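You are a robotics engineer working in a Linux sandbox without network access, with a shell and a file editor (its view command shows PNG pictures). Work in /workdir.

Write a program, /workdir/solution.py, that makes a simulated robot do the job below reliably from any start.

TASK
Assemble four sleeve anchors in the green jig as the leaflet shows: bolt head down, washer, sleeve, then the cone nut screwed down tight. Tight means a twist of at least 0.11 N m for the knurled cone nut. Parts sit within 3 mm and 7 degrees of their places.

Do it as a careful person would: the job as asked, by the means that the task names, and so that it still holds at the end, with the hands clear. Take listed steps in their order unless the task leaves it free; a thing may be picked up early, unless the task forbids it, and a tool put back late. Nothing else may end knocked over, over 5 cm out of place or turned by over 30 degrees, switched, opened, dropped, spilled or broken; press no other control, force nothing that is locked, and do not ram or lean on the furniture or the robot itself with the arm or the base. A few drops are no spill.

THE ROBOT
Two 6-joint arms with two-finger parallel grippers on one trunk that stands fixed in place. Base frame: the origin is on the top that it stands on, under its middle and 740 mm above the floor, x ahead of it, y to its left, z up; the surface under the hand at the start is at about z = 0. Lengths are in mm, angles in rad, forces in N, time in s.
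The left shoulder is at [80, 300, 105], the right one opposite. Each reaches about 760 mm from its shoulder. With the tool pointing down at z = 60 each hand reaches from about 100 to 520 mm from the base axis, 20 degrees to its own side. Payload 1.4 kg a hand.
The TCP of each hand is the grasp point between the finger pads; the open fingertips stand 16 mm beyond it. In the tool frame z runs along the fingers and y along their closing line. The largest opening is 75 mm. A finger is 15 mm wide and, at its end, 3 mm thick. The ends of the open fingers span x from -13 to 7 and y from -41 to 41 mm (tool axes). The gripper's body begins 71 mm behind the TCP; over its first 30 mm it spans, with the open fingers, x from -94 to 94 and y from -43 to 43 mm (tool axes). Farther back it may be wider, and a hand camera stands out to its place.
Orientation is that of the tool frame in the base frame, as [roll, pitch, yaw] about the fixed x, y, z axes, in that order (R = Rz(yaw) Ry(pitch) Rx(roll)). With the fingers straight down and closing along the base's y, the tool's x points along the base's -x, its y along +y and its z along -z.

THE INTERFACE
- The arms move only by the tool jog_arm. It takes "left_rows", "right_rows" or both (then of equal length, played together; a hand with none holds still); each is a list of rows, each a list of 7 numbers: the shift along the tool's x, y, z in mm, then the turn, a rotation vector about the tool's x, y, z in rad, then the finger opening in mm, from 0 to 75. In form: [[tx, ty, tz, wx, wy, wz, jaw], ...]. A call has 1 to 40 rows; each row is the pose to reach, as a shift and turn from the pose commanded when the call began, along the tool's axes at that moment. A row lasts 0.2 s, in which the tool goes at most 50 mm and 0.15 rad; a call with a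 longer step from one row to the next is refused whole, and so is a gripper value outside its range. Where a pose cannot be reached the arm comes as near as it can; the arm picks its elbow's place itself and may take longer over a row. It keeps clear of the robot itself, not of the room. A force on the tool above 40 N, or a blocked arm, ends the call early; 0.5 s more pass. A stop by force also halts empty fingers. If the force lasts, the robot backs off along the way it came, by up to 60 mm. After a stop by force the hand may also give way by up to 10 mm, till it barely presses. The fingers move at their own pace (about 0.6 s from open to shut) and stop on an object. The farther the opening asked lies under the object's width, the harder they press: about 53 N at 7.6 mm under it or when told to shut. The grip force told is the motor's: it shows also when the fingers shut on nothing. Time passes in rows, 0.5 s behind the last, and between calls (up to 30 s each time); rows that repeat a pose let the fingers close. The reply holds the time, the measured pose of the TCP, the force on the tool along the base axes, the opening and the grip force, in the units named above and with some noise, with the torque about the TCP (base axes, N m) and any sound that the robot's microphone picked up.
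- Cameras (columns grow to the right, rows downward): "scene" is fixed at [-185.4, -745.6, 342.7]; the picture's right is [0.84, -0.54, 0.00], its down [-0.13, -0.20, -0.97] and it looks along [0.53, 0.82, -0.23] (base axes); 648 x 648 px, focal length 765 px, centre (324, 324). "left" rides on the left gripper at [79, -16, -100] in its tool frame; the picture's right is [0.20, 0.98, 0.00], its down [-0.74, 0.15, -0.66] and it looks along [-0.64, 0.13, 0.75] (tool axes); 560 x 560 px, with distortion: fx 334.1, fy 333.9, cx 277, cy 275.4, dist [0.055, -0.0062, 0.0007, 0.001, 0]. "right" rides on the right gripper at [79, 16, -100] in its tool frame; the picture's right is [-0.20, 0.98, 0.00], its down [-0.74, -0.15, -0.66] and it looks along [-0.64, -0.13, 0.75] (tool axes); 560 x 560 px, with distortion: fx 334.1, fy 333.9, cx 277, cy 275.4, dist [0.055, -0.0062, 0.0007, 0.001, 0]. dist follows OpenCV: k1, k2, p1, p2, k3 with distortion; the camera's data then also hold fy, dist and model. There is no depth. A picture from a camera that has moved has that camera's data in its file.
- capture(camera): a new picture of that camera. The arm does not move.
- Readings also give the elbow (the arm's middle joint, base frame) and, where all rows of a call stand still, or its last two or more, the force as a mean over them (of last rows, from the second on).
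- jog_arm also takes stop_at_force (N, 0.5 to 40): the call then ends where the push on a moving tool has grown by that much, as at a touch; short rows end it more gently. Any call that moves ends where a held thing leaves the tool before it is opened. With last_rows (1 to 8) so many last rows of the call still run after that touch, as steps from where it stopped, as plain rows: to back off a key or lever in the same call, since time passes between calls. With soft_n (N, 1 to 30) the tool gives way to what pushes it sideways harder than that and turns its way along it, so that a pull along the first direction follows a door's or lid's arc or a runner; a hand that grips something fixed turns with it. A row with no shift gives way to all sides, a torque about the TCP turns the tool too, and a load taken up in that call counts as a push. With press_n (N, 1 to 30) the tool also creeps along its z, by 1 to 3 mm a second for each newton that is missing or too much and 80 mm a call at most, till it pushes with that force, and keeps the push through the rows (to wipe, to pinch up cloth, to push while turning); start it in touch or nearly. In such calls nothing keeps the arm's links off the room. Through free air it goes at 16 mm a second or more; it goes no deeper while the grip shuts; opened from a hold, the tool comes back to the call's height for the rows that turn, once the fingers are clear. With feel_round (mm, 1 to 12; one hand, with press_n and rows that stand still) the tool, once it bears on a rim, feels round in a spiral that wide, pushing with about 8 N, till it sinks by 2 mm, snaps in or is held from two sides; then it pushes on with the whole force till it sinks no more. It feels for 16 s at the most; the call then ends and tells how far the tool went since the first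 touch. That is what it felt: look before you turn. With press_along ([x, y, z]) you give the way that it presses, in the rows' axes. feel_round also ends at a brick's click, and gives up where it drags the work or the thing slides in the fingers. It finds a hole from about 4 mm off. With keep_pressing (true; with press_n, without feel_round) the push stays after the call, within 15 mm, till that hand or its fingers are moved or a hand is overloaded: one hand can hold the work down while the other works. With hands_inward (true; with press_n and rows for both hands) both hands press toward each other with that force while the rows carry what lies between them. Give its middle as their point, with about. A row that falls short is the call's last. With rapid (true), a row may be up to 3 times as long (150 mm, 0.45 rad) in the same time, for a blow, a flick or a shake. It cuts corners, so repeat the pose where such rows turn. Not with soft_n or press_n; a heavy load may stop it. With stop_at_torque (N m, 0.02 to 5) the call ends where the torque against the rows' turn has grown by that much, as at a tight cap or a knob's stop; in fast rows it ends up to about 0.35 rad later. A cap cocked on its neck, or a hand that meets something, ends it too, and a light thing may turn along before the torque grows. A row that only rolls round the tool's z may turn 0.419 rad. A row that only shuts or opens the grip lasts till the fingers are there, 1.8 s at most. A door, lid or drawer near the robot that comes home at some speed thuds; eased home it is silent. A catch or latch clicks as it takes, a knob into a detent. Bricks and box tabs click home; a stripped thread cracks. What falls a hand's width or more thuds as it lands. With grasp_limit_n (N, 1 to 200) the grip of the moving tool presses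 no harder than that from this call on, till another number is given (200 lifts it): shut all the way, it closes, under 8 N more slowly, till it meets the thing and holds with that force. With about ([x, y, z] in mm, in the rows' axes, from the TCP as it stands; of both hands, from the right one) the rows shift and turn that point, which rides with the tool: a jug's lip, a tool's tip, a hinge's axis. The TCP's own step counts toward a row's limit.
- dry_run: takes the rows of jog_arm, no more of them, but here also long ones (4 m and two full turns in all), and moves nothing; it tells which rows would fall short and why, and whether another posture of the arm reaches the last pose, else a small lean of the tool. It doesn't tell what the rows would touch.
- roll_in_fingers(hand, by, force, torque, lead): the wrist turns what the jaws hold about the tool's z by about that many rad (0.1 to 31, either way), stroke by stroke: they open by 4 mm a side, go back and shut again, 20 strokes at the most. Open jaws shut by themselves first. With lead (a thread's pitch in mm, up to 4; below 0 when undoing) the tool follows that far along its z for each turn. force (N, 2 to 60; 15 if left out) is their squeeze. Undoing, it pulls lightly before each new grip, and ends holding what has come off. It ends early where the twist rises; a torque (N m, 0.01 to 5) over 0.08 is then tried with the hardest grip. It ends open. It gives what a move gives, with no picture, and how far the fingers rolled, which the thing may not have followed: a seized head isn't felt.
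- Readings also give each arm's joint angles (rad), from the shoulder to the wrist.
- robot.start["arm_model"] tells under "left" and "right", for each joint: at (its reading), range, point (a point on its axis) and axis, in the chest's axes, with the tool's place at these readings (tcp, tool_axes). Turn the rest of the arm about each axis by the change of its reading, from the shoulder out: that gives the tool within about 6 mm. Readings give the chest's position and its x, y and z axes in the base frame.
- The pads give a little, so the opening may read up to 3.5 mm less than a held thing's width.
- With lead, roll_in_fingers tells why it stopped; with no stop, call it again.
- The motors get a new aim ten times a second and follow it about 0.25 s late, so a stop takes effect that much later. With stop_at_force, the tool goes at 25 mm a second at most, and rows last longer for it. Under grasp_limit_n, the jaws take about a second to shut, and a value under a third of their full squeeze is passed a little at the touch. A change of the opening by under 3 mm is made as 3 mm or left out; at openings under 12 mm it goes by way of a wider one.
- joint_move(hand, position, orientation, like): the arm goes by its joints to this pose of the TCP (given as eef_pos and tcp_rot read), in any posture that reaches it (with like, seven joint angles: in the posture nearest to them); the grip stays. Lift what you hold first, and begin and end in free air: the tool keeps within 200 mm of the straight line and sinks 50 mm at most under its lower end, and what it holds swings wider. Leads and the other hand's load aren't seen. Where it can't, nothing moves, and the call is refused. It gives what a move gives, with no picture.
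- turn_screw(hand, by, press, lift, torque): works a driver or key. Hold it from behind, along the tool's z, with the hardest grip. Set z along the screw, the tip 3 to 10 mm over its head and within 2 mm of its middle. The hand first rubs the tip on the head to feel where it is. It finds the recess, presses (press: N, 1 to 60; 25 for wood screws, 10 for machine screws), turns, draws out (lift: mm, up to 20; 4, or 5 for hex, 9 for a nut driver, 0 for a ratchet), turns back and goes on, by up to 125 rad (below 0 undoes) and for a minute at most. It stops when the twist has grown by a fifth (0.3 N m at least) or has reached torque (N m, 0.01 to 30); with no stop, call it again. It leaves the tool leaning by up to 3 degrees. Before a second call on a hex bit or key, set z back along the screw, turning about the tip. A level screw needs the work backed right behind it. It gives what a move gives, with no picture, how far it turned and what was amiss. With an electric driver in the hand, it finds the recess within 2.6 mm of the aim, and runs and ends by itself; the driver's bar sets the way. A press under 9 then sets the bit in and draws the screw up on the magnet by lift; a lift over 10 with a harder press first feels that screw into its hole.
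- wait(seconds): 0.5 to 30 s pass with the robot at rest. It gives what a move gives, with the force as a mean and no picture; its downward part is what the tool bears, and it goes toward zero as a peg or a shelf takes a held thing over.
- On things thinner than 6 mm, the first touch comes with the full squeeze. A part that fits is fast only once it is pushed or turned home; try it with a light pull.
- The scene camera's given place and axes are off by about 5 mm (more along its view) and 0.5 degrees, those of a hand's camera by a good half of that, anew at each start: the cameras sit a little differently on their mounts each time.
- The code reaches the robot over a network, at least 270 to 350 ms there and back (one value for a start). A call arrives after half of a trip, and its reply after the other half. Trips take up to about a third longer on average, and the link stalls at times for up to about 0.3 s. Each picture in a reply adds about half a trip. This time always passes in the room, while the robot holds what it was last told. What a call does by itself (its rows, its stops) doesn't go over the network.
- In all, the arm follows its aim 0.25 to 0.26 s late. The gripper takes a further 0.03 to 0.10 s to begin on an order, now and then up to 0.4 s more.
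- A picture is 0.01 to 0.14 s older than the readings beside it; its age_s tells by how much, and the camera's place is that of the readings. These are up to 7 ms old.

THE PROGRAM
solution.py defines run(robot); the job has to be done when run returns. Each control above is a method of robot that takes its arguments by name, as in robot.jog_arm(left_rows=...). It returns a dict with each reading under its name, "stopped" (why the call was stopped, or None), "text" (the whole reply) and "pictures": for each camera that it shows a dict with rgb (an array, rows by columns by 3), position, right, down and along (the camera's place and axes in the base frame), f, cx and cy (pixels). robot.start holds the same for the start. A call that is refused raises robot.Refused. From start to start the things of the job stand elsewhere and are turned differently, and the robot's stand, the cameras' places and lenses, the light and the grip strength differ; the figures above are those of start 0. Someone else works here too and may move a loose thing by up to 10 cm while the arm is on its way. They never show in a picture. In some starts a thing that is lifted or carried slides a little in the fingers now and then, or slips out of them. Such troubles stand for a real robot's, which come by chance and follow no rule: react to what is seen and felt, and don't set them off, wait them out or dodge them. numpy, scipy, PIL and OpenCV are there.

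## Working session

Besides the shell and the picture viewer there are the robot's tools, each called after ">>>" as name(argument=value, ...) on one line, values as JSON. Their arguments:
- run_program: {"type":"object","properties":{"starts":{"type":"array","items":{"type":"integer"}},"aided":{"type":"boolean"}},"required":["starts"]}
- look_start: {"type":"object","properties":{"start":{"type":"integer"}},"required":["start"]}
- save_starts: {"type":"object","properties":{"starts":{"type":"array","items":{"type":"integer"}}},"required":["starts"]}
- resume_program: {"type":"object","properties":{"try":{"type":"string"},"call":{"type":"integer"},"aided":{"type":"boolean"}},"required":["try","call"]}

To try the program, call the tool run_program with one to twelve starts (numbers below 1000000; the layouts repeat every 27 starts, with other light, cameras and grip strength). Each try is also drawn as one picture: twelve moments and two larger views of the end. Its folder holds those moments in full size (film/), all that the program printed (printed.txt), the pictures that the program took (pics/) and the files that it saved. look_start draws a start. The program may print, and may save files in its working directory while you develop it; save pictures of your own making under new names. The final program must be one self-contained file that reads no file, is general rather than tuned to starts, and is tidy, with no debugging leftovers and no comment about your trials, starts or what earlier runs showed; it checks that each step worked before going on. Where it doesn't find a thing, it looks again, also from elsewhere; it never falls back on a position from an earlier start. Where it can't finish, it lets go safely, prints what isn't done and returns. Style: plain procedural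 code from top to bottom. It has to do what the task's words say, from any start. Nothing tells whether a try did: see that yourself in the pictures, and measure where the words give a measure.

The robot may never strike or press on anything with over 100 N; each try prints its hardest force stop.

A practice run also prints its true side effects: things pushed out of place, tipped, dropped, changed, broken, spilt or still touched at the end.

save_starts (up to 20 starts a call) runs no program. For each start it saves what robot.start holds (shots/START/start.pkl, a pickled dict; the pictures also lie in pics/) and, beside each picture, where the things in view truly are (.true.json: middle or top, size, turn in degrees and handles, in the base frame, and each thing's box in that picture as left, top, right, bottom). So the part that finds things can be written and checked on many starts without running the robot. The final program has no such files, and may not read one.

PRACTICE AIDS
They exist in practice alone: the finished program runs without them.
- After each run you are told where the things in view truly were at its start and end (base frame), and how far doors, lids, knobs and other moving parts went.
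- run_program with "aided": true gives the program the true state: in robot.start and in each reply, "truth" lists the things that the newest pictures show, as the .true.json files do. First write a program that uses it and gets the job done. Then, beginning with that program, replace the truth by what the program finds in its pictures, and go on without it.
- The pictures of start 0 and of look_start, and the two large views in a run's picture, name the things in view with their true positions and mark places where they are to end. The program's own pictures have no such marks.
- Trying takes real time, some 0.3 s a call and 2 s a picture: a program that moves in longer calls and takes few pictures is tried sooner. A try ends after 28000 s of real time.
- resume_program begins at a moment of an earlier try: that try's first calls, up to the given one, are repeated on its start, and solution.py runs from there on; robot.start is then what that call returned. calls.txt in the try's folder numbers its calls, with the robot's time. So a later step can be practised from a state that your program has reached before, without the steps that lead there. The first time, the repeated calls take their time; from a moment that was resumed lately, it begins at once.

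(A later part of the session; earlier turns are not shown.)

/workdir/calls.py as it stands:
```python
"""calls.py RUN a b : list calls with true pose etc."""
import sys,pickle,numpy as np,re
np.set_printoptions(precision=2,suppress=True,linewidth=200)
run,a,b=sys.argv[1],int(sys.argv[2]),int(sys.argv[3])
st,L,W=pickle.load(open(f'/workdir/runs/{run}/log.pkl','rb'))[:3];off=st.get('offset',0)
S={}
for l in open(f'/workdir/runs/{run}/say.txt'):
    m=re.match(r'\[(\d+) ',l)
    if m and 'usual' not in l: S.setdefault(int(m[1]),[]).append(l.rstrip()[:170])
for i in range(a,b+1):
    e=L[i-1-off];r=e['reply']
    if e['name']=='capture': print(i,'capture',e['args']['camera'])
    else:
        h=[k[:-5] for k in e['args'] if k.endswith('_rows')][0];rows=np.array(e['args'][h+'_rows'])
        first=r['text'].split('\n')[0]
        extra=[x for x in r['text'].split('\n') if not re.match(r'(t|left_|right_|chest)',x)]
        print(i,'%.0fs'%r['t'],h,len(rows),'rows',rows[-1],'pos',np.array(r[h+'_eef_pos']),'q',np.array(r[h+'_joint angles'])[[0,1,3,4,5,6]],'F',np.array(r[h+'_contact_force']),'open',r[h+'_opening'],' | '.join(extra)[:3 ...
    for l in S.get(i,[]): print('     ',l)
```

```bash
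cd /workdir; cat src/p3_motion.py
```

```text
# ---------------------------------------------------------------- clearance
# The arm and its load are balls (x, y, z, radius). All else is blocks with rounded upright corners.

def balls_along(a, b, count):
    return np.linspace(a, b, count)


def finger_balls():
    """The tips are made a little thin: their place is known best, so they may come nearer to things."""
    levels = np.array([13.6, 10, 6, 1, -5, -12, -20, -29, -39, -50])
    radius = np.interp(-levels, [-14, 12, 40, 55], [1.7, 3.9, 9.6, 12.5])
    back = np.interp(-levels, [-15, 12, 38, 50], [-6.8, -28, -52, -78]) + radius
    rows = [balls_along([6.5 - r, r, z, r], [x, r, z, r], 5) for z, r, x in zip(levels, radius, back)]
    balls = np.vstack(rows + [[[-82, 8, -61, 9], [-82, 20, -61, 9]]])
    balls[balls[:, 2] > 0, 3] -= 1.5
    return balls


FINGER_BALLS = finger_balls()
BODY_BALLS = np.vstack([np.c_[grid([-82, -60, -38, -16, -3], [-31, -10, 10, 31]), np.tile([-74, 13], (20, 1))],
                        [[-44, 0, -105, 33], [-44, 0, -140, 33], [-78, 0, -100, 21]]])
PART_BALLS = {
    "bolt": np.vstack([balls_along([0, 0, 8, 6], [0, 0, 74.5, 6], 10), np.c_[polygon(7, 4, 6), np.full(6, 4)]]),
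    "washer": np.c_[polygon(13, 2, 14), np.full(14, 2)],
    "sleeve": np.vstack([balls_along([0, 0, 9, 9], [0, 0, 49, 9], 6)] + [np.c_[polygon(6, z, 6), np.full(6, 3)] for z in (3, 55)]),
    "nut": np.vstack([np.c_[polygon(4.4, 3, 6), np.full(6, 3)], np.c_[polygon(5.4, 16, 6), np.full(6, 4)], [[0, 0, 10, 9.3]]])}


def tool_balls(hand, opening, load=None):
    """The gripper and its camera, and a load (kind, pose in the tool's frame)."""
    finger, camera = FINGER_BALLS + [0, opening / 2, 0, 0], CAMERA_MOUNT[hand][:3, 3]
    balls = [finger, finger * [1, -1, 1, 1], BODY_BALLS, balls_along([-5, camera[1] / 3, -125, 8], [*camera, 8], 6),
             [[*(camera + [2, 0, -3]), 18], [*(camera * [1, 1.2, 1.1]), 19]]]
    if load is not None:
        balls.append(np.c_[apply(load[1], PART_BALLS[load[0]][:, :3]), PART_BALLS[load[0]][:, 3]])
    return np.vstack(balls)


def link_balls(hand, q):
    points = chain(hand, q)[1]
    elbow, wrist, centre = points[..., 2, :], points[..., 3, :], points[..., 4, :]
    centres = np.stack([centre, wrist] + [wrist + (elbow - wrist) * share for share in (0.25, 0.5, 0.75, 1)], -2)
    return centres, np.array([50, 48, 40, 38, 42, 55.0])


def block(pose, half, corner=0.0, owner=None):
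    half = np.array(half, float)
    return dict(back=inv(pose), middle=pose[:3, 3], half=half, corner=corner, owner=owner, extent=np.abs(pose[:3, :3]) @ half)


def column(pose, radius, low, high, owner=None):
    return block(pose @ frame(p=[0, 0, (low + high) / 2]), [radius, radius, (high - low) / 2], radius, owner)


MAST = [column(np.eye(4), 50, 0, 55), column(np.eye(4), 32, 55, 112), column(frame(spin(Y, -0.33), 87 * Z), 20, 0, 700)]


def part_blocks(part, pose):
    spans = {"bolt": [(6.2, 0, 80.5), (11, 0, 8)], "washer": [(15, 0, 4)], "sleeve": [(9, 0, 58)], "nut": [(9.4, 0, 20)]}
    return [column(pose, *span, owner=part) for span in spans[part["kind"]]]


def things(pegs=True):
    """The fixtures and the parts that are not held."""
    pieces = {"jig": [(0, 0, 105, 35, 20, 0)] + [(x, 0, 18, 18, 28, 18) for x in SOCKETS],
              "rack": [(0, 0, 115, 60, 12, 0), (0, 32, 110, 20, 28, 0)] + [(x, -32, 5, 5, 24, 5) for x in PEGS * pegs],
              "board": [(0, 0, 115, 60, 12, 0)] + [(x, y, 5, 5, top, 5) for x in PEGS * pegs for y, top in ((32, 31), (-32, 18))]}
    blocks = [block(fixture_pose(name) @ frame(p=[x, y, top / 2]), [a, b, top / 2], corner, name)
              for name in sorted(world["found"]) for x, y, a, b, top, corner in pieces[name]]
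    return blocks + [box for part in world["parts"] if part["pose"] is not None for box in part_blocks(part, part["pose"])]


def obstacles(hand):
    """All that the arm has to keep clear of. Till the table has been looked over, it keeps high and near."""
    other = HANDS[hand == "left"]
    blocks = [block(frame(p=[0, 0, -500]), [2000, 2000, 500 + world["ceiling"]], owner="table"), *MAST,
              column(frame(p=arms[other]["foot"] * [1, 1, 0]), 58, 0, 160)]
    blocks += [block(frame(p=arm["foot"] * [1, 1, 0]), [42, 102, 5]) for arm in arms.values()]
    if world["leaflet"] is None:
        blocks.append(block(frame(p=[885, 0, 0]), [500, 2000, 2000]))
    else:
        blocks.append(block(world["leaflet"] @ frame(spin(Y, LEAN)) @ frame(p=[96, 0, 130]), [100, 218, 160]))
    blocks.append(block(true_pose(other) @ frame(p=[0, 0, -75]), [100, 70, 95], 40, other))
    blocks += [block(frame(p=centre), [radius] * 3, radius, other) for centre, radius in zip(*link_balls(other, arms[other]["q"]))]
    return blocks + things()


def block_distance(box, points):
    local = np.abs(points @ box["back"][:3, :3].T + box["back"][:3, 3]) - box["half"]
    flat = local[..., :2] + box["corner"]
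    side = np.linalg.norm(np.maximum(flat, 0), axis=-1) + np.minimum(flat.max(-1), 0) - box["corner"]
    return np.hypot(np.maximum(side, 0), np.maximum(local[..., 2], 0)) + np.minimum(np.maximum(side, local[..., 2]), 0)


def own_clearance(hand, q, far):
    """How far the gripper is from the robot itself. The robot reckons with wide open fingers and with its readings."""
    poses, points, _ = chain(hand, q)
    foot, balls, out = arms[hand]["foot"], tool_balls(hand, 75), np.full(len(q), far)
    places = spot(poses, [-20, 0, -60])
    near = (np.linalg.norm(places - foot, axis=1) < 215 + far) | (np.hypot(*places.T[:2]) < 180 + far)
    if near.any():
        tool, shoulder, upper = apply(poses[near], balls[:, :3]), points[near, 1:2], points[near, 2:3] - points[near, 1:2]
        share = np.clip(((tool - shoulder) * upper).sum(-1) / (upper ** 2).sum(-1), 0, 1)
        room = [np.linalg.norm(tool - shoulder - share[..., None] * upper, axis=-1) - np.interp(share, [0, 0.3], [48, 36])]
        room += [block_distance(box, tool) for box in MAST + [block(frame(p=foot * [1, 1, 0]), [40, 103, 57])]]
        out[near] = np.minimum((np.min(room, 0) - balls[:, 3]).min(1) - 3, far)
    return out


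def clearances(hand, q, balls, blocks, far=25.0, high=25.0):
    """For each posture (rows) the clearance from each block, and last from the robot itself.

    They are counted up to far, and up to high for the first block, which as a rule is the table.
    """
    out = np.tile(np.r_[high, np.full(len(blocks), far)], (len(q), 1))
    for centres, radii in ((apply(true_pose(hand, q), balls[:, :3]), balls[:, 3]), link_balls(hand, q)):
        least, most = (centres - radii[:, None]).min(1), (centres + radii[:, None]).max(1)
        for k, box in enumerate(blocks):
            extent = box["extent"] + (far if k else high)
            near = np.flatnonzero(((least < box["middle"] + extent) & (most > box["middle"] - extent)).all(1))
            if len(near):
                out[near, k] = np.minimum(out[near, k], (block_distance(box, centres[near]) - radii).min(1))
    out[:, -1] = own_clearance(hand, q, far)
    return out


def load_of(hand):
    part = arms[hand]["held"]
    return None if part is None else (part["kind"], part["grip"])


# ---------------------------------------------------------------- moving

class Trouble(Exception):
    """A step could not be done as planned."""


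def play(hand, q, jaw=None, free=True, **options):
    """Take the arm through the postures q, one to a row. With free, the tool is known to touch nothing."""
    arm, reply = arms[hand], None
    arm["jaw"] = arm["jaw"] if jaw is None else float(np.clip(jaw, 0, 75))
    for first in range(0, len(q), 40):
        poses = chain(hand, np.array(q[first:first + 40]))[0]
        steps = inv(arm["aim"]) @ poses
        rows = np.c_[steps[:, :3, 3], rotvec(steps[:, :3, :3]), np.full(len(steps), arm["jaw"])]
        reply = note_reading(world["robot"].jog_arm(**{hand + "_rows": rows.tolist()}, **options))
        miss = gap(poses[-1], arm["read"])
        if "out of reach" in reply["text"]:
            reply = dict(reply, stopped=reply["stopped"] or "out of reach")
        if reply["stopped"] or free and (np.abs(miss[:3]).max() > 14 or np.abs(miss[3:]).max() > 5 * DEG):
            arm["aim"] = arm["read"]
            break
        arm["aim"] = nudged(poses[-1], miss * 0.25 * free, poses[-1][:3, 3])
    if arm["held"] is not None and arm["opening"] < 2 * RADIUS[arm["held"]["kind"]] - 6:
        raise Trouble("the %s has left the fingers" % arm["held"]["kind"])
    return reply


def aimed(hand):
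    return ideal_angles(hand, arms[hand]["aim"])[0]


def paced(hand, path, step, turn=0.11):
    """Postures along a path of postures, one to a row, starting and ending gently."""
    poses = chain(hand, path)[0]
    moves = gap(poses[:-1], poses[1:])
    rows = np.maximum(np.linalg.norm(moves[:, :3], axis=1) / step, np.linalg.norm(moves[:, 3:], axis=1) / turn)
    rows = np.r_[0, np.cumsum(np.maximum(rows, np.abs(np.diff(path, axis=0)).max(1) / 0.14) + 1e-9)]
    count = int(rows[-1] + 1.9) if rows[-1] > 1 else 1
    speed = np.minimum(1, np.minimum(np.arange(count) + 1.2, count - np.arange(count)) / 2)
    along = np.cumsum(speed) / speed.sum() * rows[-1]
    return np.stack([np.interp(along, rows, joint) for joint in path.T], 1)


def straight(hand, A, B, count=12):
    """The postures, and the room that the joints have left, along a straight way of the tool."""
    way = gap(A, B)
    return motor_angles(hand, nudged(A, np.linspace(0, 1, count)[:, None] * way, A[:3, 3]))


def glide(hand, T, step=12.0, jaw=None, free=True, **options):
    """Move the tool in a straight line to the true pose T."""
    path, room = straight(hand, true_pose(hand, aimed(hand)), T)
    if room[-1] < -0.02:
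        raise Trouble("a pose is out of reach")
    limits = arms[hand]["range"]
    return play(hand, paced(hand, np.clip(path, limits[:, 0], limits[:, 1]), step), jaw, free, **options)


def way_through(corners, count=36):
    """A smooth path from the first to the last of four postures, drawn toward the middle two."""
    t = np.linspace(0, 1, count)[:, None]
    weights = np.hstack([(1 - t) ** 3, 3 * t * (1 - t) ** 2, 3 * t * t * (1 - t), t ** 3])
    return weights @ corners


def find_way(hand, goal, opening, height):
    """A clear path of postures to the goal, or None. Near its ends it may be as close to things as they are."""
    start, limits, blocks = aimed(hand), arms[hand]["range"], obstacles(hand)
    balls = tool_balls(hand, opening, load_of(hand))
    margin, taper = np.r_[max(height - world["ceiling"], 14), np.full(len(blocks), 14.0)], np.r_[0.3, np.full(len(blocks), 0.2)]
    ends = clearances(hand, np.array([start, goal]), balls, blocks, 15.0, margin[0] + 2)
    raise_tool, rng = np.array([0, -0.3, -0.05, 0.15, 0, 0]), world["random"]
    for scatter, count in ((0, 1), (0.05, 14), (0.15, 24), (0.3, 30), (0.5, 30)):
        shares = np.array([1, 2]) / 3 if count == 1 else np.sort(rng.uniform(-0.1, 1.1, (count, 2)))
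        inner = start + shares.reshape(count, 2, 1) * (goal - start) + rng.normal(size=(count, 2, 6)) * scatter * [0.6, 0.6, 1, 1, 0.7, 1]
        inner += rng.uniform(0, 1, (count, 2, 1)) * raise_tool * (count > 1) * (1 + 3 * scatter)
        inner = np.clip(inner, limits[:, 0] + 0.03, limits[:, 1] - 0.03)
        paths = way_through(np.concatenate([np.tile(start, (count, 1, 1)), inner, np.tile(goal, (count, 1, 1))], 1))
        places = chain(hand, paths)[0][..., :3, 3]
        strides = np.linalg.norm(np.diff(places, axis=1), axis=-1) + 60 * np.abs(np.diff(paths, axis=1)).max(-1)
        for k in np.argsort(strides.sum(1)):
            done = np.r_[0, np.cumsum(strides[k])]
            along = np.linspace(0, done[-1], int(done[-1] / 7) + 3)
            path = np.stack([np.interp(along, done, joint) for joint in paths[k].T], 1)
            need = np.minimum(ends[0] + taper * along[:, None], ends[1] + taper * along[::-1, None]) - 1.5
            need = np.minimum(need, np.where(ends[0] < 0, ends[0] - 2, margin))
            clear = clearances(hand, path, balls, blocks, 15.0, margin[0] + 2)
            if (clear >= need).all() and ideal_angles(hand, chain(hand, path)[0])[1].min() > 4:
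                return path
    return None


def travel(hand, T, jaw=None):
    """Take the tool to the true pose T by a clear way."""
    arm = arms[hand]
    arm["fix"] = np.eye(4)
    goal, room = motor_angles(hand, T)
    ways = (find_way(hand, goal, max(arm["opening"], jaw or 0), height) for height in (62.0, 14.0) if room > -0.01)
    path = next((way for way in ways if way is not None), None)
    if path is None:
        raise Trouble("there is no clear way")
    reply = play(hand, paced(hand, path, 30.0), jaw)
    if reply["stopped"] or np.linalg.norm(true_pose(hand)[:3, 3] - T[:3, 3]) > 16:
        raise Trouble("the arm did not get there: %s" % reply["stopped"])


def feasible(hand, poses, balls, blocks, margin):
    """The postures for many poses of the tool, and the least clearance of each; below 0 where out of reach."""
    q, room = motor_angles(hand, poses)
    clear, reach = np.full(len(q), -1.0), room > margin
    if reach.any():
        clear[reach] = clearances(hand, q[reach], balls, blocks).min(1)
    return q, clear, room


def effort(hand, q):
    return np.abs((q - arms[hand]["q"]) * [1.5, 1, 1, 1, 1, 0.7]).max(-1)


def view_poses(hand, target, distance, heading=None):
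    """Tool poses that show the target, the best first. heading is the way that the camera should face."""
    rng, count = world["random"], 700
    lean = rng.normal(size=(count, 3)) * [0.3, 0.3, 0]
    R = rot(lean) @ spin(Z, rng.uniform(-np.pi, np.pi, count)) @ spin(Y, np.pi)
    mount = camera_mount(hand, arm_error(hand))
    ray = R @ mount[:3, :3] @ unit(np.array([0, -0.45, 1]))
    poses = frame(R, target - ray * distance * rng.uniform(0.85, 1.15, (count, 1)) - R @ mount[:3, 3])
    q, clear, _ = feasible(hand, poses, tool_balls(hand, 75, load_of(hand)), obstacles(hand), 0.04)
    cost = 0.3 * effort(hand, q) + 1.2 * np.arccos(-ray[:, 2])
    if heading is not None:
        cost += 0.6 * np.abs(wrap(np.arctan2(-R[:, 1, 0], -R[:, 0, 0]) - heading))
    return [poses[k] for k in np.argsort(cost) if clear[k] > 16]


def look(hand, search=False):
    """Take a picture with a hand's camera, and find the camera's place from it."""
    arm = arms[hand]
    view = make_view(hand, world["robot"].capture(camera=hand)["pictures"][hand])
    if not arm["mounted"] and arm["opening"] > 70:
        arm["mounted"] = calibrate_mount(view)
    loosen(0.04)
    locate(view, search)
    return view


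def park(hand):
    """Have an arm stand high at its own side."""
    for swing in (-0.75, -0.5, -1.0):
        if not arms[hand]["parked"]:
            try:
                travel(hand, chain(hand, np.array([swing, -0.35, 1.25, 1.45, np.pi / 2, 0]))[0], None if arms[hand]["held"] else 75)
                arms[hand]["parked"] = True
            except Trouble:
                continue


def make_way(hand):
    park(HANDS[hand == "left"])
    arms[hand]["parked"] = False


def look_at(target, distance, heading=None, hands=HANDS):
    """Go where a camera shows a place on the table, and search its picture. Gives the view in a list, if there is one."""
    target = np.r_[target[:2], 10.0]
    for hand in sorted(hands, key=lambda hand: np.linalg.norm(arms[hand]["foot"] - target) - 150 * bool(arms[hand]["held"])):
        make_way(hand)
        for T in view_poses(hand, target, distance, heading)[:3]:
            try:
                travel(hand, T, None if arms[hand]["held"] else 75)
            except Trouble:
                continue
            return [look(hand, True)]
    return []
```

```bash
cd /workdir; cat src/p2c_parts.py; cat src/zdev.py
```

```text
# ---------------------------------------------------------------- parts in pictures

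KINDS = ("bolt", "washer", "sleeve", "nut")
LENGTH = {"bolt": 80.4, "washer": 4.0, "sleeve": 58.0, "nut": 20.0}
RADIUS = {"bolt": 6.0, "washer": 14.9, "sleeve": 8.85, "nut": 9.17}
SURE = 0.66                                                             # the quality of a fit that leaves no doubt
FULL_COUNT = {"bolt": 100, "washer": 80, "sleeve": 100, "nut": 80}      # edge points that show of a whole part
SEAT = {"bolt": 20.55, "washer": 28.55, "sleeve": 32.55, "nut": 90.2}   # the height of its lower end in the jig
RIM, BOLT_TIP = 28.0, SEAT["bolt"] + LENGTH["bolt"]
TABLE = grid(np.arange(120, 391, 10.0), np.arange(-340, 341, 10.0))     # places where a part might be set down
TOPS = {"jig": [(0, 105, 35, 20.0)], "rack": [(0, 115, 60, 12.0), (32, 110, 20, 28.0)], "board": [(0, 115, 60, 12.0)]}
STAND = [turned([(58, 0), (58, 150)]), solid(grid([-46, 46], [-106, 106], [0, 6]))]   # an arm's foot and its plate
LEAFLET = solid(np.vstack([grid([-5, 200], [-220, 220], [0]), grid([92], [-220, 220], [270])]))


def support(points):
    """The height of what lies under points: the table, or a fixture's top."""
    height = np.zeros(len(points))
    for name in world["found"]:
        local = local_points(fixture_pose(name), points)
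        for y, a, b, top in TOPS[name]:
            height[(np.abs(local[:, 0]) < a) & (np.abs(local[:, 1] - y) < b)] = top
    return height


def middle(kind, pose):
    return spot(pose, [0, 0, LENGTH[kind] / 2])


def tilt_of(pose):
    """In degrees: 0 for a part that stands upright, 90 if it lies, 180 if it stands on its head."""
    return float(np.arccos(np.clip(pose[2, 2], -1, 1)) / DEG)


def turned_over(kind, pose):
    return pose @ frame(spin(X, np.pi), [0, 0, LENGTH[kind]])


def socket_pose(socket, height):
    return fixture_pose("jig") @ frame(p=[SOCKETS[socket], 0, height])


def stack_of(socket):
    return {part["kind"]: part for part in world["parts"] if part["socket"] == socket}


def lying_pose(kind):
    """A part on its side, with its middle over the origin."""
    droop, high = (2.8 * DEG, 9.9) if kind == "bolt" else (0.0, RADIUS[kind])
    return frame(spin(Y, np.pi / 2 + droop), [-LENGTH[kind] / 2, 0, high])


def along_axis(kind, centre, axis, toward=X + 1e-3 * Y):
    """The poses of a part with its middle and its axis as given, and with its x as near as can be to a direction."""
    y = unit(np.cross(axis, toward))
    return frame(np.stack([np.cross(y, axis), y, axis], -1), centre - axis * LENGTH[kind] / 2)


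def laid_flat(kind, pose):
    """The pose of a part that stands or lies flat on what is under it, nearest to a given one."""
    centre, axis = middle(kind, pose), pose[:3, 2]
    if abs(axis[2]) > 0.7 or kind == "washer":
        rest = along_axis(kind, Z * LENGTH[kind] / 2, Z * np.sign(axis[2]), pose[:3, 0])
    else:
        rest = frame(spin(Z, np.arctan2(axis[1], axis[0]))) @ lying_pose(kind)
    return shifted(rest, np.r_[centre[:2], support(centre[None])])


def part_term(view, kind, pose, skip=None):
    back, pivot = inv(view["pose"]), middle(kind, pose)
    return view, SHAPES[kind], lambda step: back @ nudged(pose, step, pivot), screens_for(view, view["pose"], skip)


def fit_part(views, kind, pose, shift, skip=None, lean=0.4 * DEG, rise=0.6):
    """Fit a part near a pose to pictures. Gives its pose, the fit's quality and the share of it that shows."""
    terms = [part_term(view, kind, pose, skip) for view in views]
    counts = [len(visible_edges(view, form, pose_of(np.zeros(6)), screens)[0]) for view, form, pose_of, screens in terms]
    terms = [term for term, count in zip(terms, counts) if count >= 18]
    if not terms:
        return pose, 0.0, 0.0
    scale = max(view["f"] / np.linalg.norm(view["pose"][:3, 3] - pose[:3, 3]) for view, *_ in terms)
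    spread, along = np.diag(np.array([shift, shift, rise, lean, lean, 8 * DEG]) ** 2), np.outer(pose[:3, 2], pose[:3, 2])
    spread[3:, 3:] = (np.eye(3) - along) @ spread[3:, 3:] @ (np.eye(3) - along) + along * (8 * DEG if kind == "bolt" else 1e-3) ** 2
    doubt = max(shift, rise)
    step, _, matches = best_fit(terms, spread, reaches_from(2 * doubt * scale), rounds=int(doubt > 1))
    return nudged(pose, step, middle(kind, pose)), quality(matches), sum(counts) / FULL_COUNT[kind]


def fit_every_way(views, kind, pose, shift, skip=None, **freedom):
    """As fit_part, but a nut may also have its cone at the other end, and a bolt's head may be turned."""
    best = fit_part(views, kind, pose, shift, skip, **freedom)
    others = {"nut": [turned_over(kind, best[0])], "bolt": best[0] @ frame(spin(Z, np.array([20, -20]) * DEG))}
    for pose in others.get(kind, []) if best[2] > 0.5 else []:
        best = max(best, fit_part(views, kind, pose, 1.5, skip, **freedom), key=lambda fit: fit[1] + 0.02 * (fit is best))
    return best


def traces(view):
    """For each pixel how much it speaks for a steel part that is not known, how much for a brass one, and whether it can."""
    if "signs" not in view:
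        bright, green, blue = np.moveaxis(colour_maps(view), 2, 0)
        wood_bright, wood_blue = (cv2.medianBlur(np.uint8(np.clip(layer * 40 + shift, 0, 255)), 81) / 40 - shift / 40
                                  for layer, shift in ((bright, 0), (blue, 128)))
        stands_out = np.maximum(np.minimum(blue - wood_blue - 0.1, blue + 0.42) / 0.12,
                                np.minimum(np.abs(bright - wood_bright) - 0.25, blue + 0.2) / 0.1)
        steel, brass = np.minimum(stands_out, (0.22 - green) / 0.08), np.minimum((green - 0.2) / 0.12, (-0.5 - blue) / 0.2)
        sharp = cv2.morphologyEx(bright, cv2.MORPH_GRADIENT, np.ones((5, 5))) / 0.2 - 1
        back = inv(view["pose"])
        table = clear_of(view, [(SHAPES[name]["solids"], back @ fixture_pose(name)) for name in world["found"]])
        others = [(STAND, back @ frame(p=foot * [1, 1, 0])) for foot in (arms["left"]["foot"], arms["right"]["foot"])]
        others += [([LEAFLET], back @ world["leaflet"])] if world["leaflet"] is not None else []
        steel = np.clip(np.maximum(steel, np.minimum(sharp * table, 1 - brass)), 0, 1)
        signs = np.dstack([steel, np.clip(brass, 0, 1), np.ones_like(steel)])
        view["signs"] = packed(signs * (free_pixels(view) * clear_of(view, others))[..., None])
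    known = [(SHAPES[part["kind"]]["solids"], inv(view["pose"]) @ part["pose"]) for part in world["parts"] if part["pose"] is not None]
    return np.uint16(view["signs"] * clear_of(view, known)[..., None])


def places_with_traces(views, kind):
    """The points over the table where at least two pictures have traces of a kind of part, the plainest first."""
    points = grid(np.arange(-20, 600, 4.0), np.arange(-720, 720, 4.0), [0.0])
    points[:, 2] = support(points) + (3 if kind == "washer" else 12)
    sums = np.zeros((len(points), 3))
    for view in views:
        near = np.flatnonzero(np.linalg.norm(points - view["pose"][:3, 3], axis=1) < 1.7 * view["pose"][2, 3])
        local = local_points(view["pose"], points[near])
        pixels = project(view, local)
        sums[near] += sample(cv2.GaussianBlur(view["traces"], (0, 0), 5), pixels) * in_picture(view, local, pixels)[:, None]
    scores, places = sums[:, int(kind == "sleeve")] / (sums[:, 2] + 0.3) * (sums[:, 2] > 1.2), []
    scores -= 1.5 * cv2.blur(scores.reshape(-1, 360), (21, 21)).ravel()     # what is much larger is no part
    while scores.max() > 0.13 and len(places) < 10:
        places.append(points[scores.argmax()])
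        scores[np.linalg.norm(points - places[-1], axis=1) < 22] = 0
    return places


def pose_scores(views, kind, centres, axes):
    """How well the pictures show a part at each of many places: its outline, and traces of it within."""
    inner = PART_BALLS[kind][:, :3]
    sums = np.zeros((4, len(centres)))
    for view in views:
        signs, toward = view["traces"], view["pose"][:3, 3] - centres
        poses = inv(view["pose"]) @ along_axis(kind, centres, axes, toward)
        for sign in (1, -1):
            eye, some = np.array([200.0, 0, 200 * sign]), (toward * axes).sum(1) * sign >= 0
            edges = contour(SHAPES[kind], eye)[::2]
            edges = edges[~hidden(edges[:, :3], eye, SHAPES[kind]["solids"])]
            points = apply(poses[some], edges[:, :3])
            pixels = project(view, points)
            along = project(view, points + 0.5 * edges[:, 3:] @ np.swapaxes(poses[some, :3, :3], 1, 2)) - pixels
            weight = sample(signs, pixels)[..., 2] * in_picture(view, points, pixels) * np.linalg.norm(along, axis=-1)
            strength = np.sqrt(edge_strength(view, pixels, unit(along)[..., ::-1] * [1, -1]))
            sums[:2, some] += [(strength * weight).mean(1), weight.mean(1)]
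        points = apply(poses, inner)
        pixels = project(view, points)
        within = (sample(signs, pixels) * in_picture(view, points, pixels)[..., None]).mean(1)
        sums[2:] += [within[:, int(kind == "sleeve")], within[:, 2]]
    return sums[0] / (sums[1] + 0.3) * (0.25 + sums[2] / (sums[3] + 0.5))


def likely_poses(views, kind, place):
    """The best standing, lying and leaning pose of a part near a place, by a search that closes in on each."""
    rng, poses = world["random"], []
    for squash, count in (([0, 0, 1], 500), ([1, 1, 0], 1500), ([1, 1, 1], 1500)):
        axes = unit(rng.normal(size=(count, 3)) * squash)
        centres = place + rng.normal(size=(count, 3)) * 7 + axes * rng.uniform(-0.5, 0.5, (count, 1)) * LENGTH[kind]
        low = np.abs(axes[:, 2]) * LENGTH[kind] / 2 + np.hypot(*axes.T[:2]) * RADIUS[kind]
        centres[:, 2] = support(place[None]) * (rng.random(count) < 0.7) + low + rng.uniform(0, 8, count) * all(squash)
        for scatter in (4.0, 3.0, 2.2, 1.6, 1.1, 0.7):
            best = np.repeat(np.argsort(-pose_scores(views, kind, centres, axes))[:round(8 * scatter)], round(36 / scatter))
            noise = rng.normal(size=(2, len(best), 3)) * scatter * rng.random((len(best), 1))
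            centres = centres[best] + noise[0] + axes[best] * rng.normal(size=(len(best), 1)) * scatter * LENGTH[kind] / 60
            axes = unit(axes[best] + noise[1] * squash * 2 / max(LENGTH[kind], 2 * RADIUS[kind]))
        scores = pose_scores(views, kind, centres, axes)
        poses.append((scores.max(), along_axis(kind, centres[scores.argmax()], axes[scores.argmax()])))
    return [pose for score, pose in poses if score > max(0.7 * max(score for score, _ in poses), 1.0)]


def fit_stray(views, kind, pose):
    """Fit a part that may rest in any way. It is taken to rest flat if that fits about as well."""
    free = fit_every_way(views, kind, pose, 1.5, lean=4 * DEG, rise=1.5)
    flat = fit_every_way(views, kind, laid_flat(kind, free[0]), 1.5)
    pose, good, shown = flat if flat[1] > free[1] - 0.04 else free
    return turned_over(kind, pose) if kind in ("washer", "sleeve") and pose[2, 2] < 0 else pose, good, shown


def is_free(kind, pose):
    """Whether no known part stands in the room that a part at this pose needs."""
    def core(kind, pose):
        return apply(pose, np.outer(np.linspace(0.15, 0.85, 6), Z * LENGTH[kind]))

    return all(np.linalg.norm(core(kind, pose)[:, None] - core(part["kind"], part["pose"]), axis=2).min() > 11
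               for part in world["parts"] if part["pose"] is not None)


def add_part(kind, pose, socket=None):
    world["parts"].append(dict(kind=kind, pose=pose, socket=socket))


def forget(part):
    world["parts"] = [other for other in world["parts"] if other is not part]


def count_of(kind):
    return sum(part["kind"] == kind for part in world["parts"])


def usual_places(kind):
    """Where a part of a kind is apt to be: in the rack, or next on a stack in the jig. Gives poses and sockets."""
    places = []
    if kind in ("bolt", "washer") and "rack" in world["found"]:
        y, z = (32.0, 12.0) if kind == "bolt" else (-32.0, 21.0)
        places += [(fixture_pose("rack") @ frame(p=[x, y, z]), None) for x in PEGS]
    for socket in range(4 * ("jig" in world["found"])):
        if len(stack_of(socket)) == KINDS.index(kind):
            heights = np.arange(SEAT[kind], BOLT_TIP, 3) if kind == "nut" else [SEAT[kind]]
            places += [(socket_pose(socket, height), socket) for height in heights]
    return places


def views_of(views, place, most=4):
    """The pictures that show a place best."""
    def distance(view):
        local = local_points(view["pose"], place[None])
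        pixels = project(view, local)
        shows = in_picture(view, local, pixels, 12)[0] and sample(free_pixels(view), pixels)[0] > 0.9
        return np.linalg.norm(local) if shows else np.inf

    return [view for view in sorted(views, key=distance)[:most] if distance(view) < 1.8 * view["pose"][2, 3]]


def find_usual(views, kind):
    """Add the parts of a kind that stand where they are apt to be."""
    fits = [(*fit_part(views_of(views, pose[:3, 3]), kind, pose, 0.7), socket) for pose, socket in usual_places(kind)]
    for pose, good, shown, socket in sorted(fits, key=lambda fit: -fit[1]):
        say("usual", kind, round(good, 2), round(shown, 1), socket)
        vacant = is_free(kind, pose) if socket is None else kind not in stack_of(socket)
        if count_of(kind) < 4 and good > 0.52 and shown > 0.6 and vacant:
            add_part(kind, pose, socket)


def could_rest(kind, pose):
    """Whether a part at a pose would bear on something, without reaching into it."""
    balls = PART_BALLS[kind]
    clear = min((block_distance(box, apply(pose, balls[:, :3])) - balls[:, 3]).min() for box in things(pegs=False))
    return -2.5 < min(clear, (apply(pose, balls[:, :3])[:, 2] - balls[:, 3]).min()) < 3


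def find_strays(views, kind, fresh):
    """Add the parts of a kind that rest anywhere, in any way. Only places that the fresh pictures show are tried.

    Gives the poses that fit fairly but not well enough to be sure.
    """
    doubts = []
    for view in views:
        view["traces"] = traces(view)
    for place in places_with_traces(views, kind):
        some = views_of(views, place)
        if count_of(kind) == 4 or len(some) < 2 or not views_of(fresh, place):
            continue
        fits = [fit_stray(some, kind, pose) for pose in likely_poses(some, kind, place)]
        for pose, good, shown in sorted(fits, key=lambda fit: -fit[1] * min(fit[2], 1.6) ** 0.3):
            if good > SURE and shown > 1.1 and is_free(kind, pose) and count_of(kind) < 4:
                say("stray", kind, round(good, 2), round(shown, 1), pose[2, 2].round(2), middle(kind, pose).round())
                add_part(kind, pose)
            elif good > 0.45 and shown > 0.6 and could_rest(kind, pose):
                doubts.append((good, pose))
    return [pose for _, pose in sorted(doubts, key=lambda doubt: -doubt[0])]


def find_parts(views, kind, fresh):
    """Add the parts of a kind that the pictures show, till there are four. Gives the poses that are in doubt."""
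    before, doubts = None, []
    if count_of(kind) < 4:
        find_usual(views, kind)
    while before != count_of(kind) < 4:
        before, doubts = count_of(kind), find_strays(views, kind, fresh)
    return doubts


def fit_grip(view, part, shift, pitch):
    """Fit a held part to a picture. Gives its pose in the tool's frame and the fit's quality."""
    grip, back, pivot = part["grip"], inv(view["mount"]), np.array([0, 0, 8.0])
    axes = np.eye(6)
    axes[3:, 3:] = np.c_[np.cross(Y, grip[:3, 2]), Y, grip[:3, 2]]
    sizes = np.array([shift, 0.35, shift, 0.6 * DEG, pitch, 6 * DEG if part["kind"] == "bolt" else 1e-3])
    term = view, SHAPES[part["kind"]], lambda step: back @ nudged(grip, step, pivot), screens_for(view, None, part)
    step, _, matches = best_fit([term], axes * sizes ** 2 @ axes.T, reaches_from(5 * shift))
    return nudged(grip, step, pivot), quality(matches)


def find_bare_table(views):
    """Which places of TABLE have only wood around them in some picture."""
    bare = np.zeros(len(TABLE), bool)
    for view in views:
        colours, shows = seen_at(view, view["pose"], np.pad(TABLE, ((0, 0), (0, 1))))
        plain = shows & (support(np.pad(TABLE, ((0, 0), (0, 1)))) == 0)
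        if plain.sum() > 150:
            unlike = colours - np.median(colours[plain], 0)
            bare |= plain & (np.abs(unlike + [0.15, 0, 0]) < [0.5, 0.12, 0.17]).all(1)
    return np.array([bare[np.linalg.norm(TABLE - place, axis=1) < 32].all() for place in TABLE])


# ---- development logging (not part of the final program)
import pickle, copy, time, traceback
_LOG = []
_DROPS = globals().get('_DROPS', {})
_run = run
_OFF = _RESUME[0] if '_RESUME' in globals() else 0
def say(*a):
    with open('say.txt', 'a') as f: print('[%d %.0fs]' % (len(_LOG) + _OFF, _LOG[-1]['t']) if _LOG else '', *a, file=f)
def _snap(): return copy.deepcopy(({a: b for a, b in world.items() if a not in ('robot', 'views', 'dbg', 'slopes')}, arms))
class _Robot:
    def __init__(s, robot): s.robot = robot; s.start = robot.start; s.Refused = robot.Refused; s.t = 0; s.shut = None; s.rng = np.random.default_rng(int(abs(robot.start['left_contact_force'][2] * 1000) + robot.start['left_eef_pos'][0] * 10))
    def drop(s, k):
        hand = 'left' if 'left_rows' in k else 'right'; part = arms[hand]['held']; rows = np.array(k[hand + '_rows'])
        if part is None or len(rows) < 7 or rows[0, 6] > 0 or len(k) > 1 or s.rng.random() > _DROPS.get(part['kind'], 0): return k
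        at = s.rng.integers(2, len(rows) - 2); rows[at:, 6] = 45; say('INJECT', part['kind'], at, len(rows))
        s.shut = {hand + '_rows': [[0.] * 7]}
        return {hand + '_rows': rows.tolist()}
    def __getattr__(s, name):
        def call(**k):
            snap = _snap() if name == 'capture' else None
            if name == 'jog_arm' and _DROPS: k = s.drop(k)
            r = getattr(s.robot, name)(**k)
            if name == 'jog_arm' and s.shut: r = s.robot.jog_arm(**s.shut); s.shut = None
            s.t = r.get('t', s.t)
            e = {a: b for a, b in r.items() if a != 'pictures'}
            e['pictures'] = {c: {a: b for a, b in p.items() if a != 'rgb'} for c, p in r.get('pictures', {}).items()}
            _LOG.append(dict(name=name, args=k, reply=e, snap=snap, t=s.t, cpu=time.process_time()))
            if r.get('stopped'): say('STOPPED', r['stopped'])
            if name == 'jog_arm' and ('sound' in r['text'] or 'thud' in r['text'] or 'hear' in r['text']): say('SOUND', r['text'][-200:])
            return r
        return call
def run(robot):
    np.set_printoptions(precision=2, suppress=True, linewidth=200)
    try:
        if _OFF:
            w, a = pickle.loads(zlib.decompress(base64.b64decode(_RESUME[1]))); world.update(w); arms.update(a); world['robot'] = _Robot(robot)
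            resumed(world['robot'])
        else: _run(_Robot(robot))
    except Exception:
        say(traceback.format_exc()); print(traceback.format_exc()[-160:])
    finally:
        st = dict(robot.start, offset=_OFF); st['pictures'] = {c: {a: b for a, b in p.items() if a != 'rgb'} for c, p in st.get('pictures', {}).items()}
        pickle.dump((st, _LOG, _snap()), open('log.pkl', 'wb'))
        print('cpu', round(time.process_time()), 'calls', len(_LOG))
```

```bash
cd /workdir; grep -nE "TAKE|PUT|SEAT|SCREW|TROUBLE|STOPPED|survey" runs/017_start2/say.txt | cut -c1-230 | tail -52
```

```text
169:[233 480s] TAKE right sleeve [ 306. -160.    9.] pitch -56 rating 1.81 relay
175:[241 495s] PUT right sleeve [310. -50.  29.] standing 1.94
179:[248 509s] TAKE left sleeve [309. -48.  29.] pitch 8 rating 1.88 
185:[257 531s] SEAT left sleeve 2 1.88
195:[268 549s] TAKE right sleeve [ 250. -335.    9.] pitch 56 rating 1.71 relay
201:[277 569s] PUT right sleeve [260. -10.  29.] standing 1.97
205:[284 584s] TAKE left sleeve [262.  -8.  29.] pitch 8 rating 1.88 
211:[293 606s] SEAT left sleeve 3 1.85
220:[303 621s] TAKE right nut [ 186. -169.   22.] pitch 0 rating 1.61 
226:[312 640s] SEAT right nut 0 1.72
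235:[322 656s] SCREW right 0 4.19
252:[362 812s] STOPPED stopped in row 34 (right hand): the torque grew by the amount asked; the commanded pose is now the measured one
255:[367 824s] STOPPED stopped in row 4 (right hand): the torque grew by the amount asked; the commanded pose is now the measured one
258:[372 830s] STOPPED stopped in row 4 (right hand): the torque grew by the amount asked; the commanded pose is now the measured one
260:[374 833s] TAKE right nut [ 188. -270.   22.] pitch 0 rating 1.65 
266:[382 850s] SEAT right nut 1 1.59
277:[394 876s] SCREW left 1 4.28
294:[435 1030s] STOPPED stopped in row 23 (left hand): the torque grew by the amount asked; the commanded pose is now the measured one
297:[440 1040s] STOPPED stopped in row 4 (left hand): the torque grew by the amount asked; the commanded pose is now the measured one
300:[445 1046s] STOPPED stopped in row 3 (left hand): the torque grew by the amount asked; the commanded pose is now the measured one
302:[447 1049s] TAKE left nut [ 121. -160.    9.] pitch 68 rating 1.58 relay
303:[448 1060s] TROUBLE the arm did not get there: out of reach
310:[455 1079s] TAKE left nut [ 122. -160.    9.] pitch -56 rating 1.69 relay
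311:[457 1095s] TROUBLE the arm did not get there: out of reach
318:[464 1112s] TAKE left nut [ 122. -160.    9.] pitch 68 rating 1.93 relay
319:[466 1128s] TROUBLE the arm did not get there: out of reach
326:[473 1146s] TAKE left nut [ 121. -160.    9.] pitch 61 rating 1.84 relay
327:[474 1154s] TROUBLE there is no clear way
334:[479 1165s] TAKE left nut [ 121. -160.    9.] pitch 68 rating 1.96 relay
335:[480 1178s] TROUBLE the arm did not get there: out of reach
342:[486 1197s] TAKE left nut [ 121. -160.    9.] pitch 61 rating 1.97 relay
343:[487 1206s] TROUBLE there is no clear way
350:[492 1218s] TAKE left nut [ 121. -160.    9.] pitch 68 rating 1.97 relay
351:[493 1232s] TROUBLE the arm did not get there: out of reach
358:[509 1249s] TAKE left nut [ 121. -160.    9.] pitch 68 rating 1.97 relay
359:[510 1254s] TROUBLE the arm did not get there: out of reach
366:[526 1271s] TAKE left nut [ 121. -160.    9.] pitch 68 rating 1.57 relay
367:[527 1276s] TROUBLE the arm did not get there: out of reach
374:[543 1293s] TAKE left nut [ 121. -160.    9.] pitch 68 rating 1.66 relay
375:[544 1297s] TROUBLE the arm did not get there: out of reach
386:[568 1338s] TAKE left nut [ 123. -161.    9.] pitch 68 rating 1.94 relay
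387:[569 1350s] TROUBLE the arm did not get there: out of reach
394:[576 1369s] TAKE left nut [ 121. -160.    9.] pitch 68 rating 1.97 relay
395:[578 1386s] TROUBLE the arm did not get there: out of reach
402:[585 1404s] TAKE left nut [ 121. -160.    9.] pitch -56 rating 1.83 relay
403:[587 1420s] TROUBLE the arm did not get there: out of reach
410:[594 1439s] TAKE left nut [ 121. -160.    9.] pitch 68 rating 1.97 relay
411:[596 1456s] TROUBLE the arm did not get there: out of reach
418:[602 1473s] TAKE left nut [ 122. -160.    9.] pitch 61 rating 1.97 relay
419:[604 1490s] TROUBLE the arm did not get there: out of reach
426:[620 1507s] TAKE left nut [ 122. -160.    9.] pitch -51 rating 1.85 relay
427:[621 1511s] TROUBLE the arm did not get there: out of reach
```

```bash
cd /workdir; export OMP_NUM_THREADS=1; python calls.py 017_start2 446 458 | cut -c1-520; python calls.py 017_start2 480 480 | cut -c1-600;python calls.py 017_start2 510 510 | cut -c1-600; python calls.py 017_start2 527 527 | cut -c1-600
```

```text
446 1048s left 1 rows [ 0.    0.   -0.   -0.   -0.   -0.   30.34] pos [189.2  68.8 112.4] q [ 0.9  -0.11  1.98  1.26  1.55  1.97] F [-0.3 -0.9  0.3] open 30.7 left joints allow a turn about the tool's z of: [4.189, 0.0]
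447 1049s left 4 rows [ -0.08   0.01 -34.38  -0.    -0.    -0.    30.34] pos [189.6  68.7 147.2] q [ 0.9  -0.11  1.84  1.4   1.55  1.97] F [-0.5  1.3 -0.9] open 30.7 left joints allow a turn about the tool's z of: [4.189, 0.0]
      [447 1049s] TAKE left nut [ 121. -160.    9.] pitch 68 rating 1.58 relay
448 1060s left 39 rows [235.77 -48.97  82.28   0.4    0.23  -2.16  44.34] pos [ 150.7 -113.7  102.5] q [ 1.55  0.71  1.02  1.41  1.88 -0.84] F [-0.2 -1.2 -0.5] open 44.9 left hand out of reach, approached as far as the arm can: row 34 (row 34: the arm would meet the other arm; short by 14.0 mm and 0.14 rad) | left joints allow a turn about the tool's z of: [1.222, -2.967]
      [448 1060s] TROUBLE the arm did not get there: out of reach
449 1061s left 1 rows [ 0.  -0.  -0.   0.   0.  -0.  54.9] pos [ 151.4 -112.7  101.2] q [ 1.55  0.71  1.03  1.41  1.88 -0.85] F [-0.5 -1.9  0.3] open 54.7 left joints allow a turn about the tool's z of: [1.222, -2.967]
450 1062s left 4 rows [  6.7    5.13 -24.06   0.     0.     0.    54.9 ] pos [ 151.3 -112.9  101.6] q [ 1.55  0.71  1.02  1.41  1.88 -0.85] F [-0.2  0.1 -0.8] open 54.7 left hand out of reach, approached as far as the arm can: row 1 (row 1: the arm would meet the other arm; short by 4.0 mm and 0.0 rad) | left joints allow a turn about the tool's z of: [1.222, -2.967]
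451 1069s left 30 rows [ 498.01 -313.13 -211.81   -0.86    0.32   -2.94   75.  ] pos [231.8 453.9 354.5] q [-0.7  -0.34  1.24  1.44  1.63  0.04] F [0.2 0.2 1. ] open 74.9 left joints allow a turn about the tool's z of: [2.269, -2.094]
452 1073s right 14 rows [299.51 181.   -57.84  -0.21   1.12   0.1   75.  ] pos [ 169.6 -165.4  171.8] q [ 0.34 -0.43  2.06  1.47  1.24  1.07] F [ 2.1 -0.7  1.1] open 74.9 right joints allow a turn about the tool's z of: [0.698, -3.665]
453 capture right
454 1079s right 13 rows [13.79 36.04 31.84  0.19  0.05 -1.27 75.  ] pos [ 180.3 -120.   153.6] q [ 0.77 -0.08  1.81  1.4   1.35  0.23] F [-0.4 -1.1 -1.2] open 74.9 right joints allow a turn about the tool's z of: [1.92, -2.443]
455 capture right
      [455 1079s] stock nut None [ 122. -160.    9.] 0.89 1.76
      [455 1079s] stock nut 0 [137.  47. 100.] 0.0 0.0
      [455 1079s] stock nut 1 [182.  70. 100.] 0.0 0.0
      [455 1079s] stock nut None [142.  50.  23.] 0.0 0.0
      [455 1079s] stock sleeve 3 [271. 116.  62.] 0.0 0.0
      [455 1079s] stock sleeve 2 [226.  93.  62.] 0.0 0.0
      [455 1079s] TAKE left nut [ 122. -160.    9.] pitch -56 rating 1.69 relay
456 1088s right 17 rows [ 142.71 -264.71 -264.82    0.71   -0.87    1.14   75.  ] pos [ 234.4 -457.9  360.4] q [-0.73 -0.34  1.24  1.4   1.58 -0.01] F [ 0.6 -0.4 -0.3] open 74.9 right joints allow a turn about the tool's z of: [2.269, -2.269]
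457 1095s left 31 rows [ 559.91 -365.62 -170.45    0.44    0.22    0.47   44.34] pos [ 139.2 -159.3   80.3] q [1.51 0.81 0.87 1.47 2.13 1.67] F [0.1 1.6 0.2] open 44.9 left hand out of reach, approached as far as the arm can: row 30 (row 30: the arm would meet the other arm; short by 10.0 mm and 0.017 rad) | left joints allow a turn about the tool's z of: [0.0, -0.349]
      [457 1095s] TROUBLE the arm did not get there: out of reach
458 1096s left 1 rows [ 0.   0.   0.   0.   0.  -0.  54.9] pos [ 138.7 -159.    79.5] q [1.51 0.81 0.87 1.47 2.14 1.67] F [-0.5 -1.5  0.3] open 54.7 left joints allow a turn about the tool's z of: [0.0, -0.349]
480 1178s left 37 rows [ 415.96 -481.79   92.02    0.53    0.14   -2.68   44.34] pos [ 160.6 -115.4  176.1] q [ 1.56  0.55  1.02  1.45  1.91 -1.26] F [-0.7  2.6 -2.1] open 44.9 left hand out of reach, approached as far as the arm can: row 33 (row 33: the arm would meet the other arm; short by 25.0 mm and 0.07 rad) | left joints allow a turn about the tool's z of: [0.698, 0.0]
      [480 1178s] TROUBLE the arm did not get there: out of reach
510 1254s left 3 rows [-48.76  27.97  16.17  -0.03  -0.03   0.05  44.34] pos [ 149.5 -129.3  101. ] q [ 1.6   0.74  1.03  1.44  1.96 -1.35] F [ 0.2 -0.1 -0.1] open 59.0 left hand out of reach, approached as far as the arm can: row 1 (row 1: the arm would meet the other arm; short by 12.0 mm and 0.017 rad) | left joints allow a turn about the tool's z of: [0.698, 0.0]
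      [510 1254s] TROUBLE the arm did not get there: out of reach
527 1276s left 3 rows [-47.38  25.33  15.97  -0.03  -0.03   0.06  44.34] pos [ 149.5 -128.5   99.7] q [ 1.6   0.73  1.04  1.43  1.96 -1.34] F [-0.7 -4.5  0.5] open 45.4 left hand out of reach, approached as far as the arm can: row 1 (row 1: the arm would meet the other arm; short by 15.0 mm and 0.017 rad) | left joints allow a turn about the tool's z of: [0.698, 0.0]
      [527 1276s] TROUBLE the arm did not get there: out of reach
```

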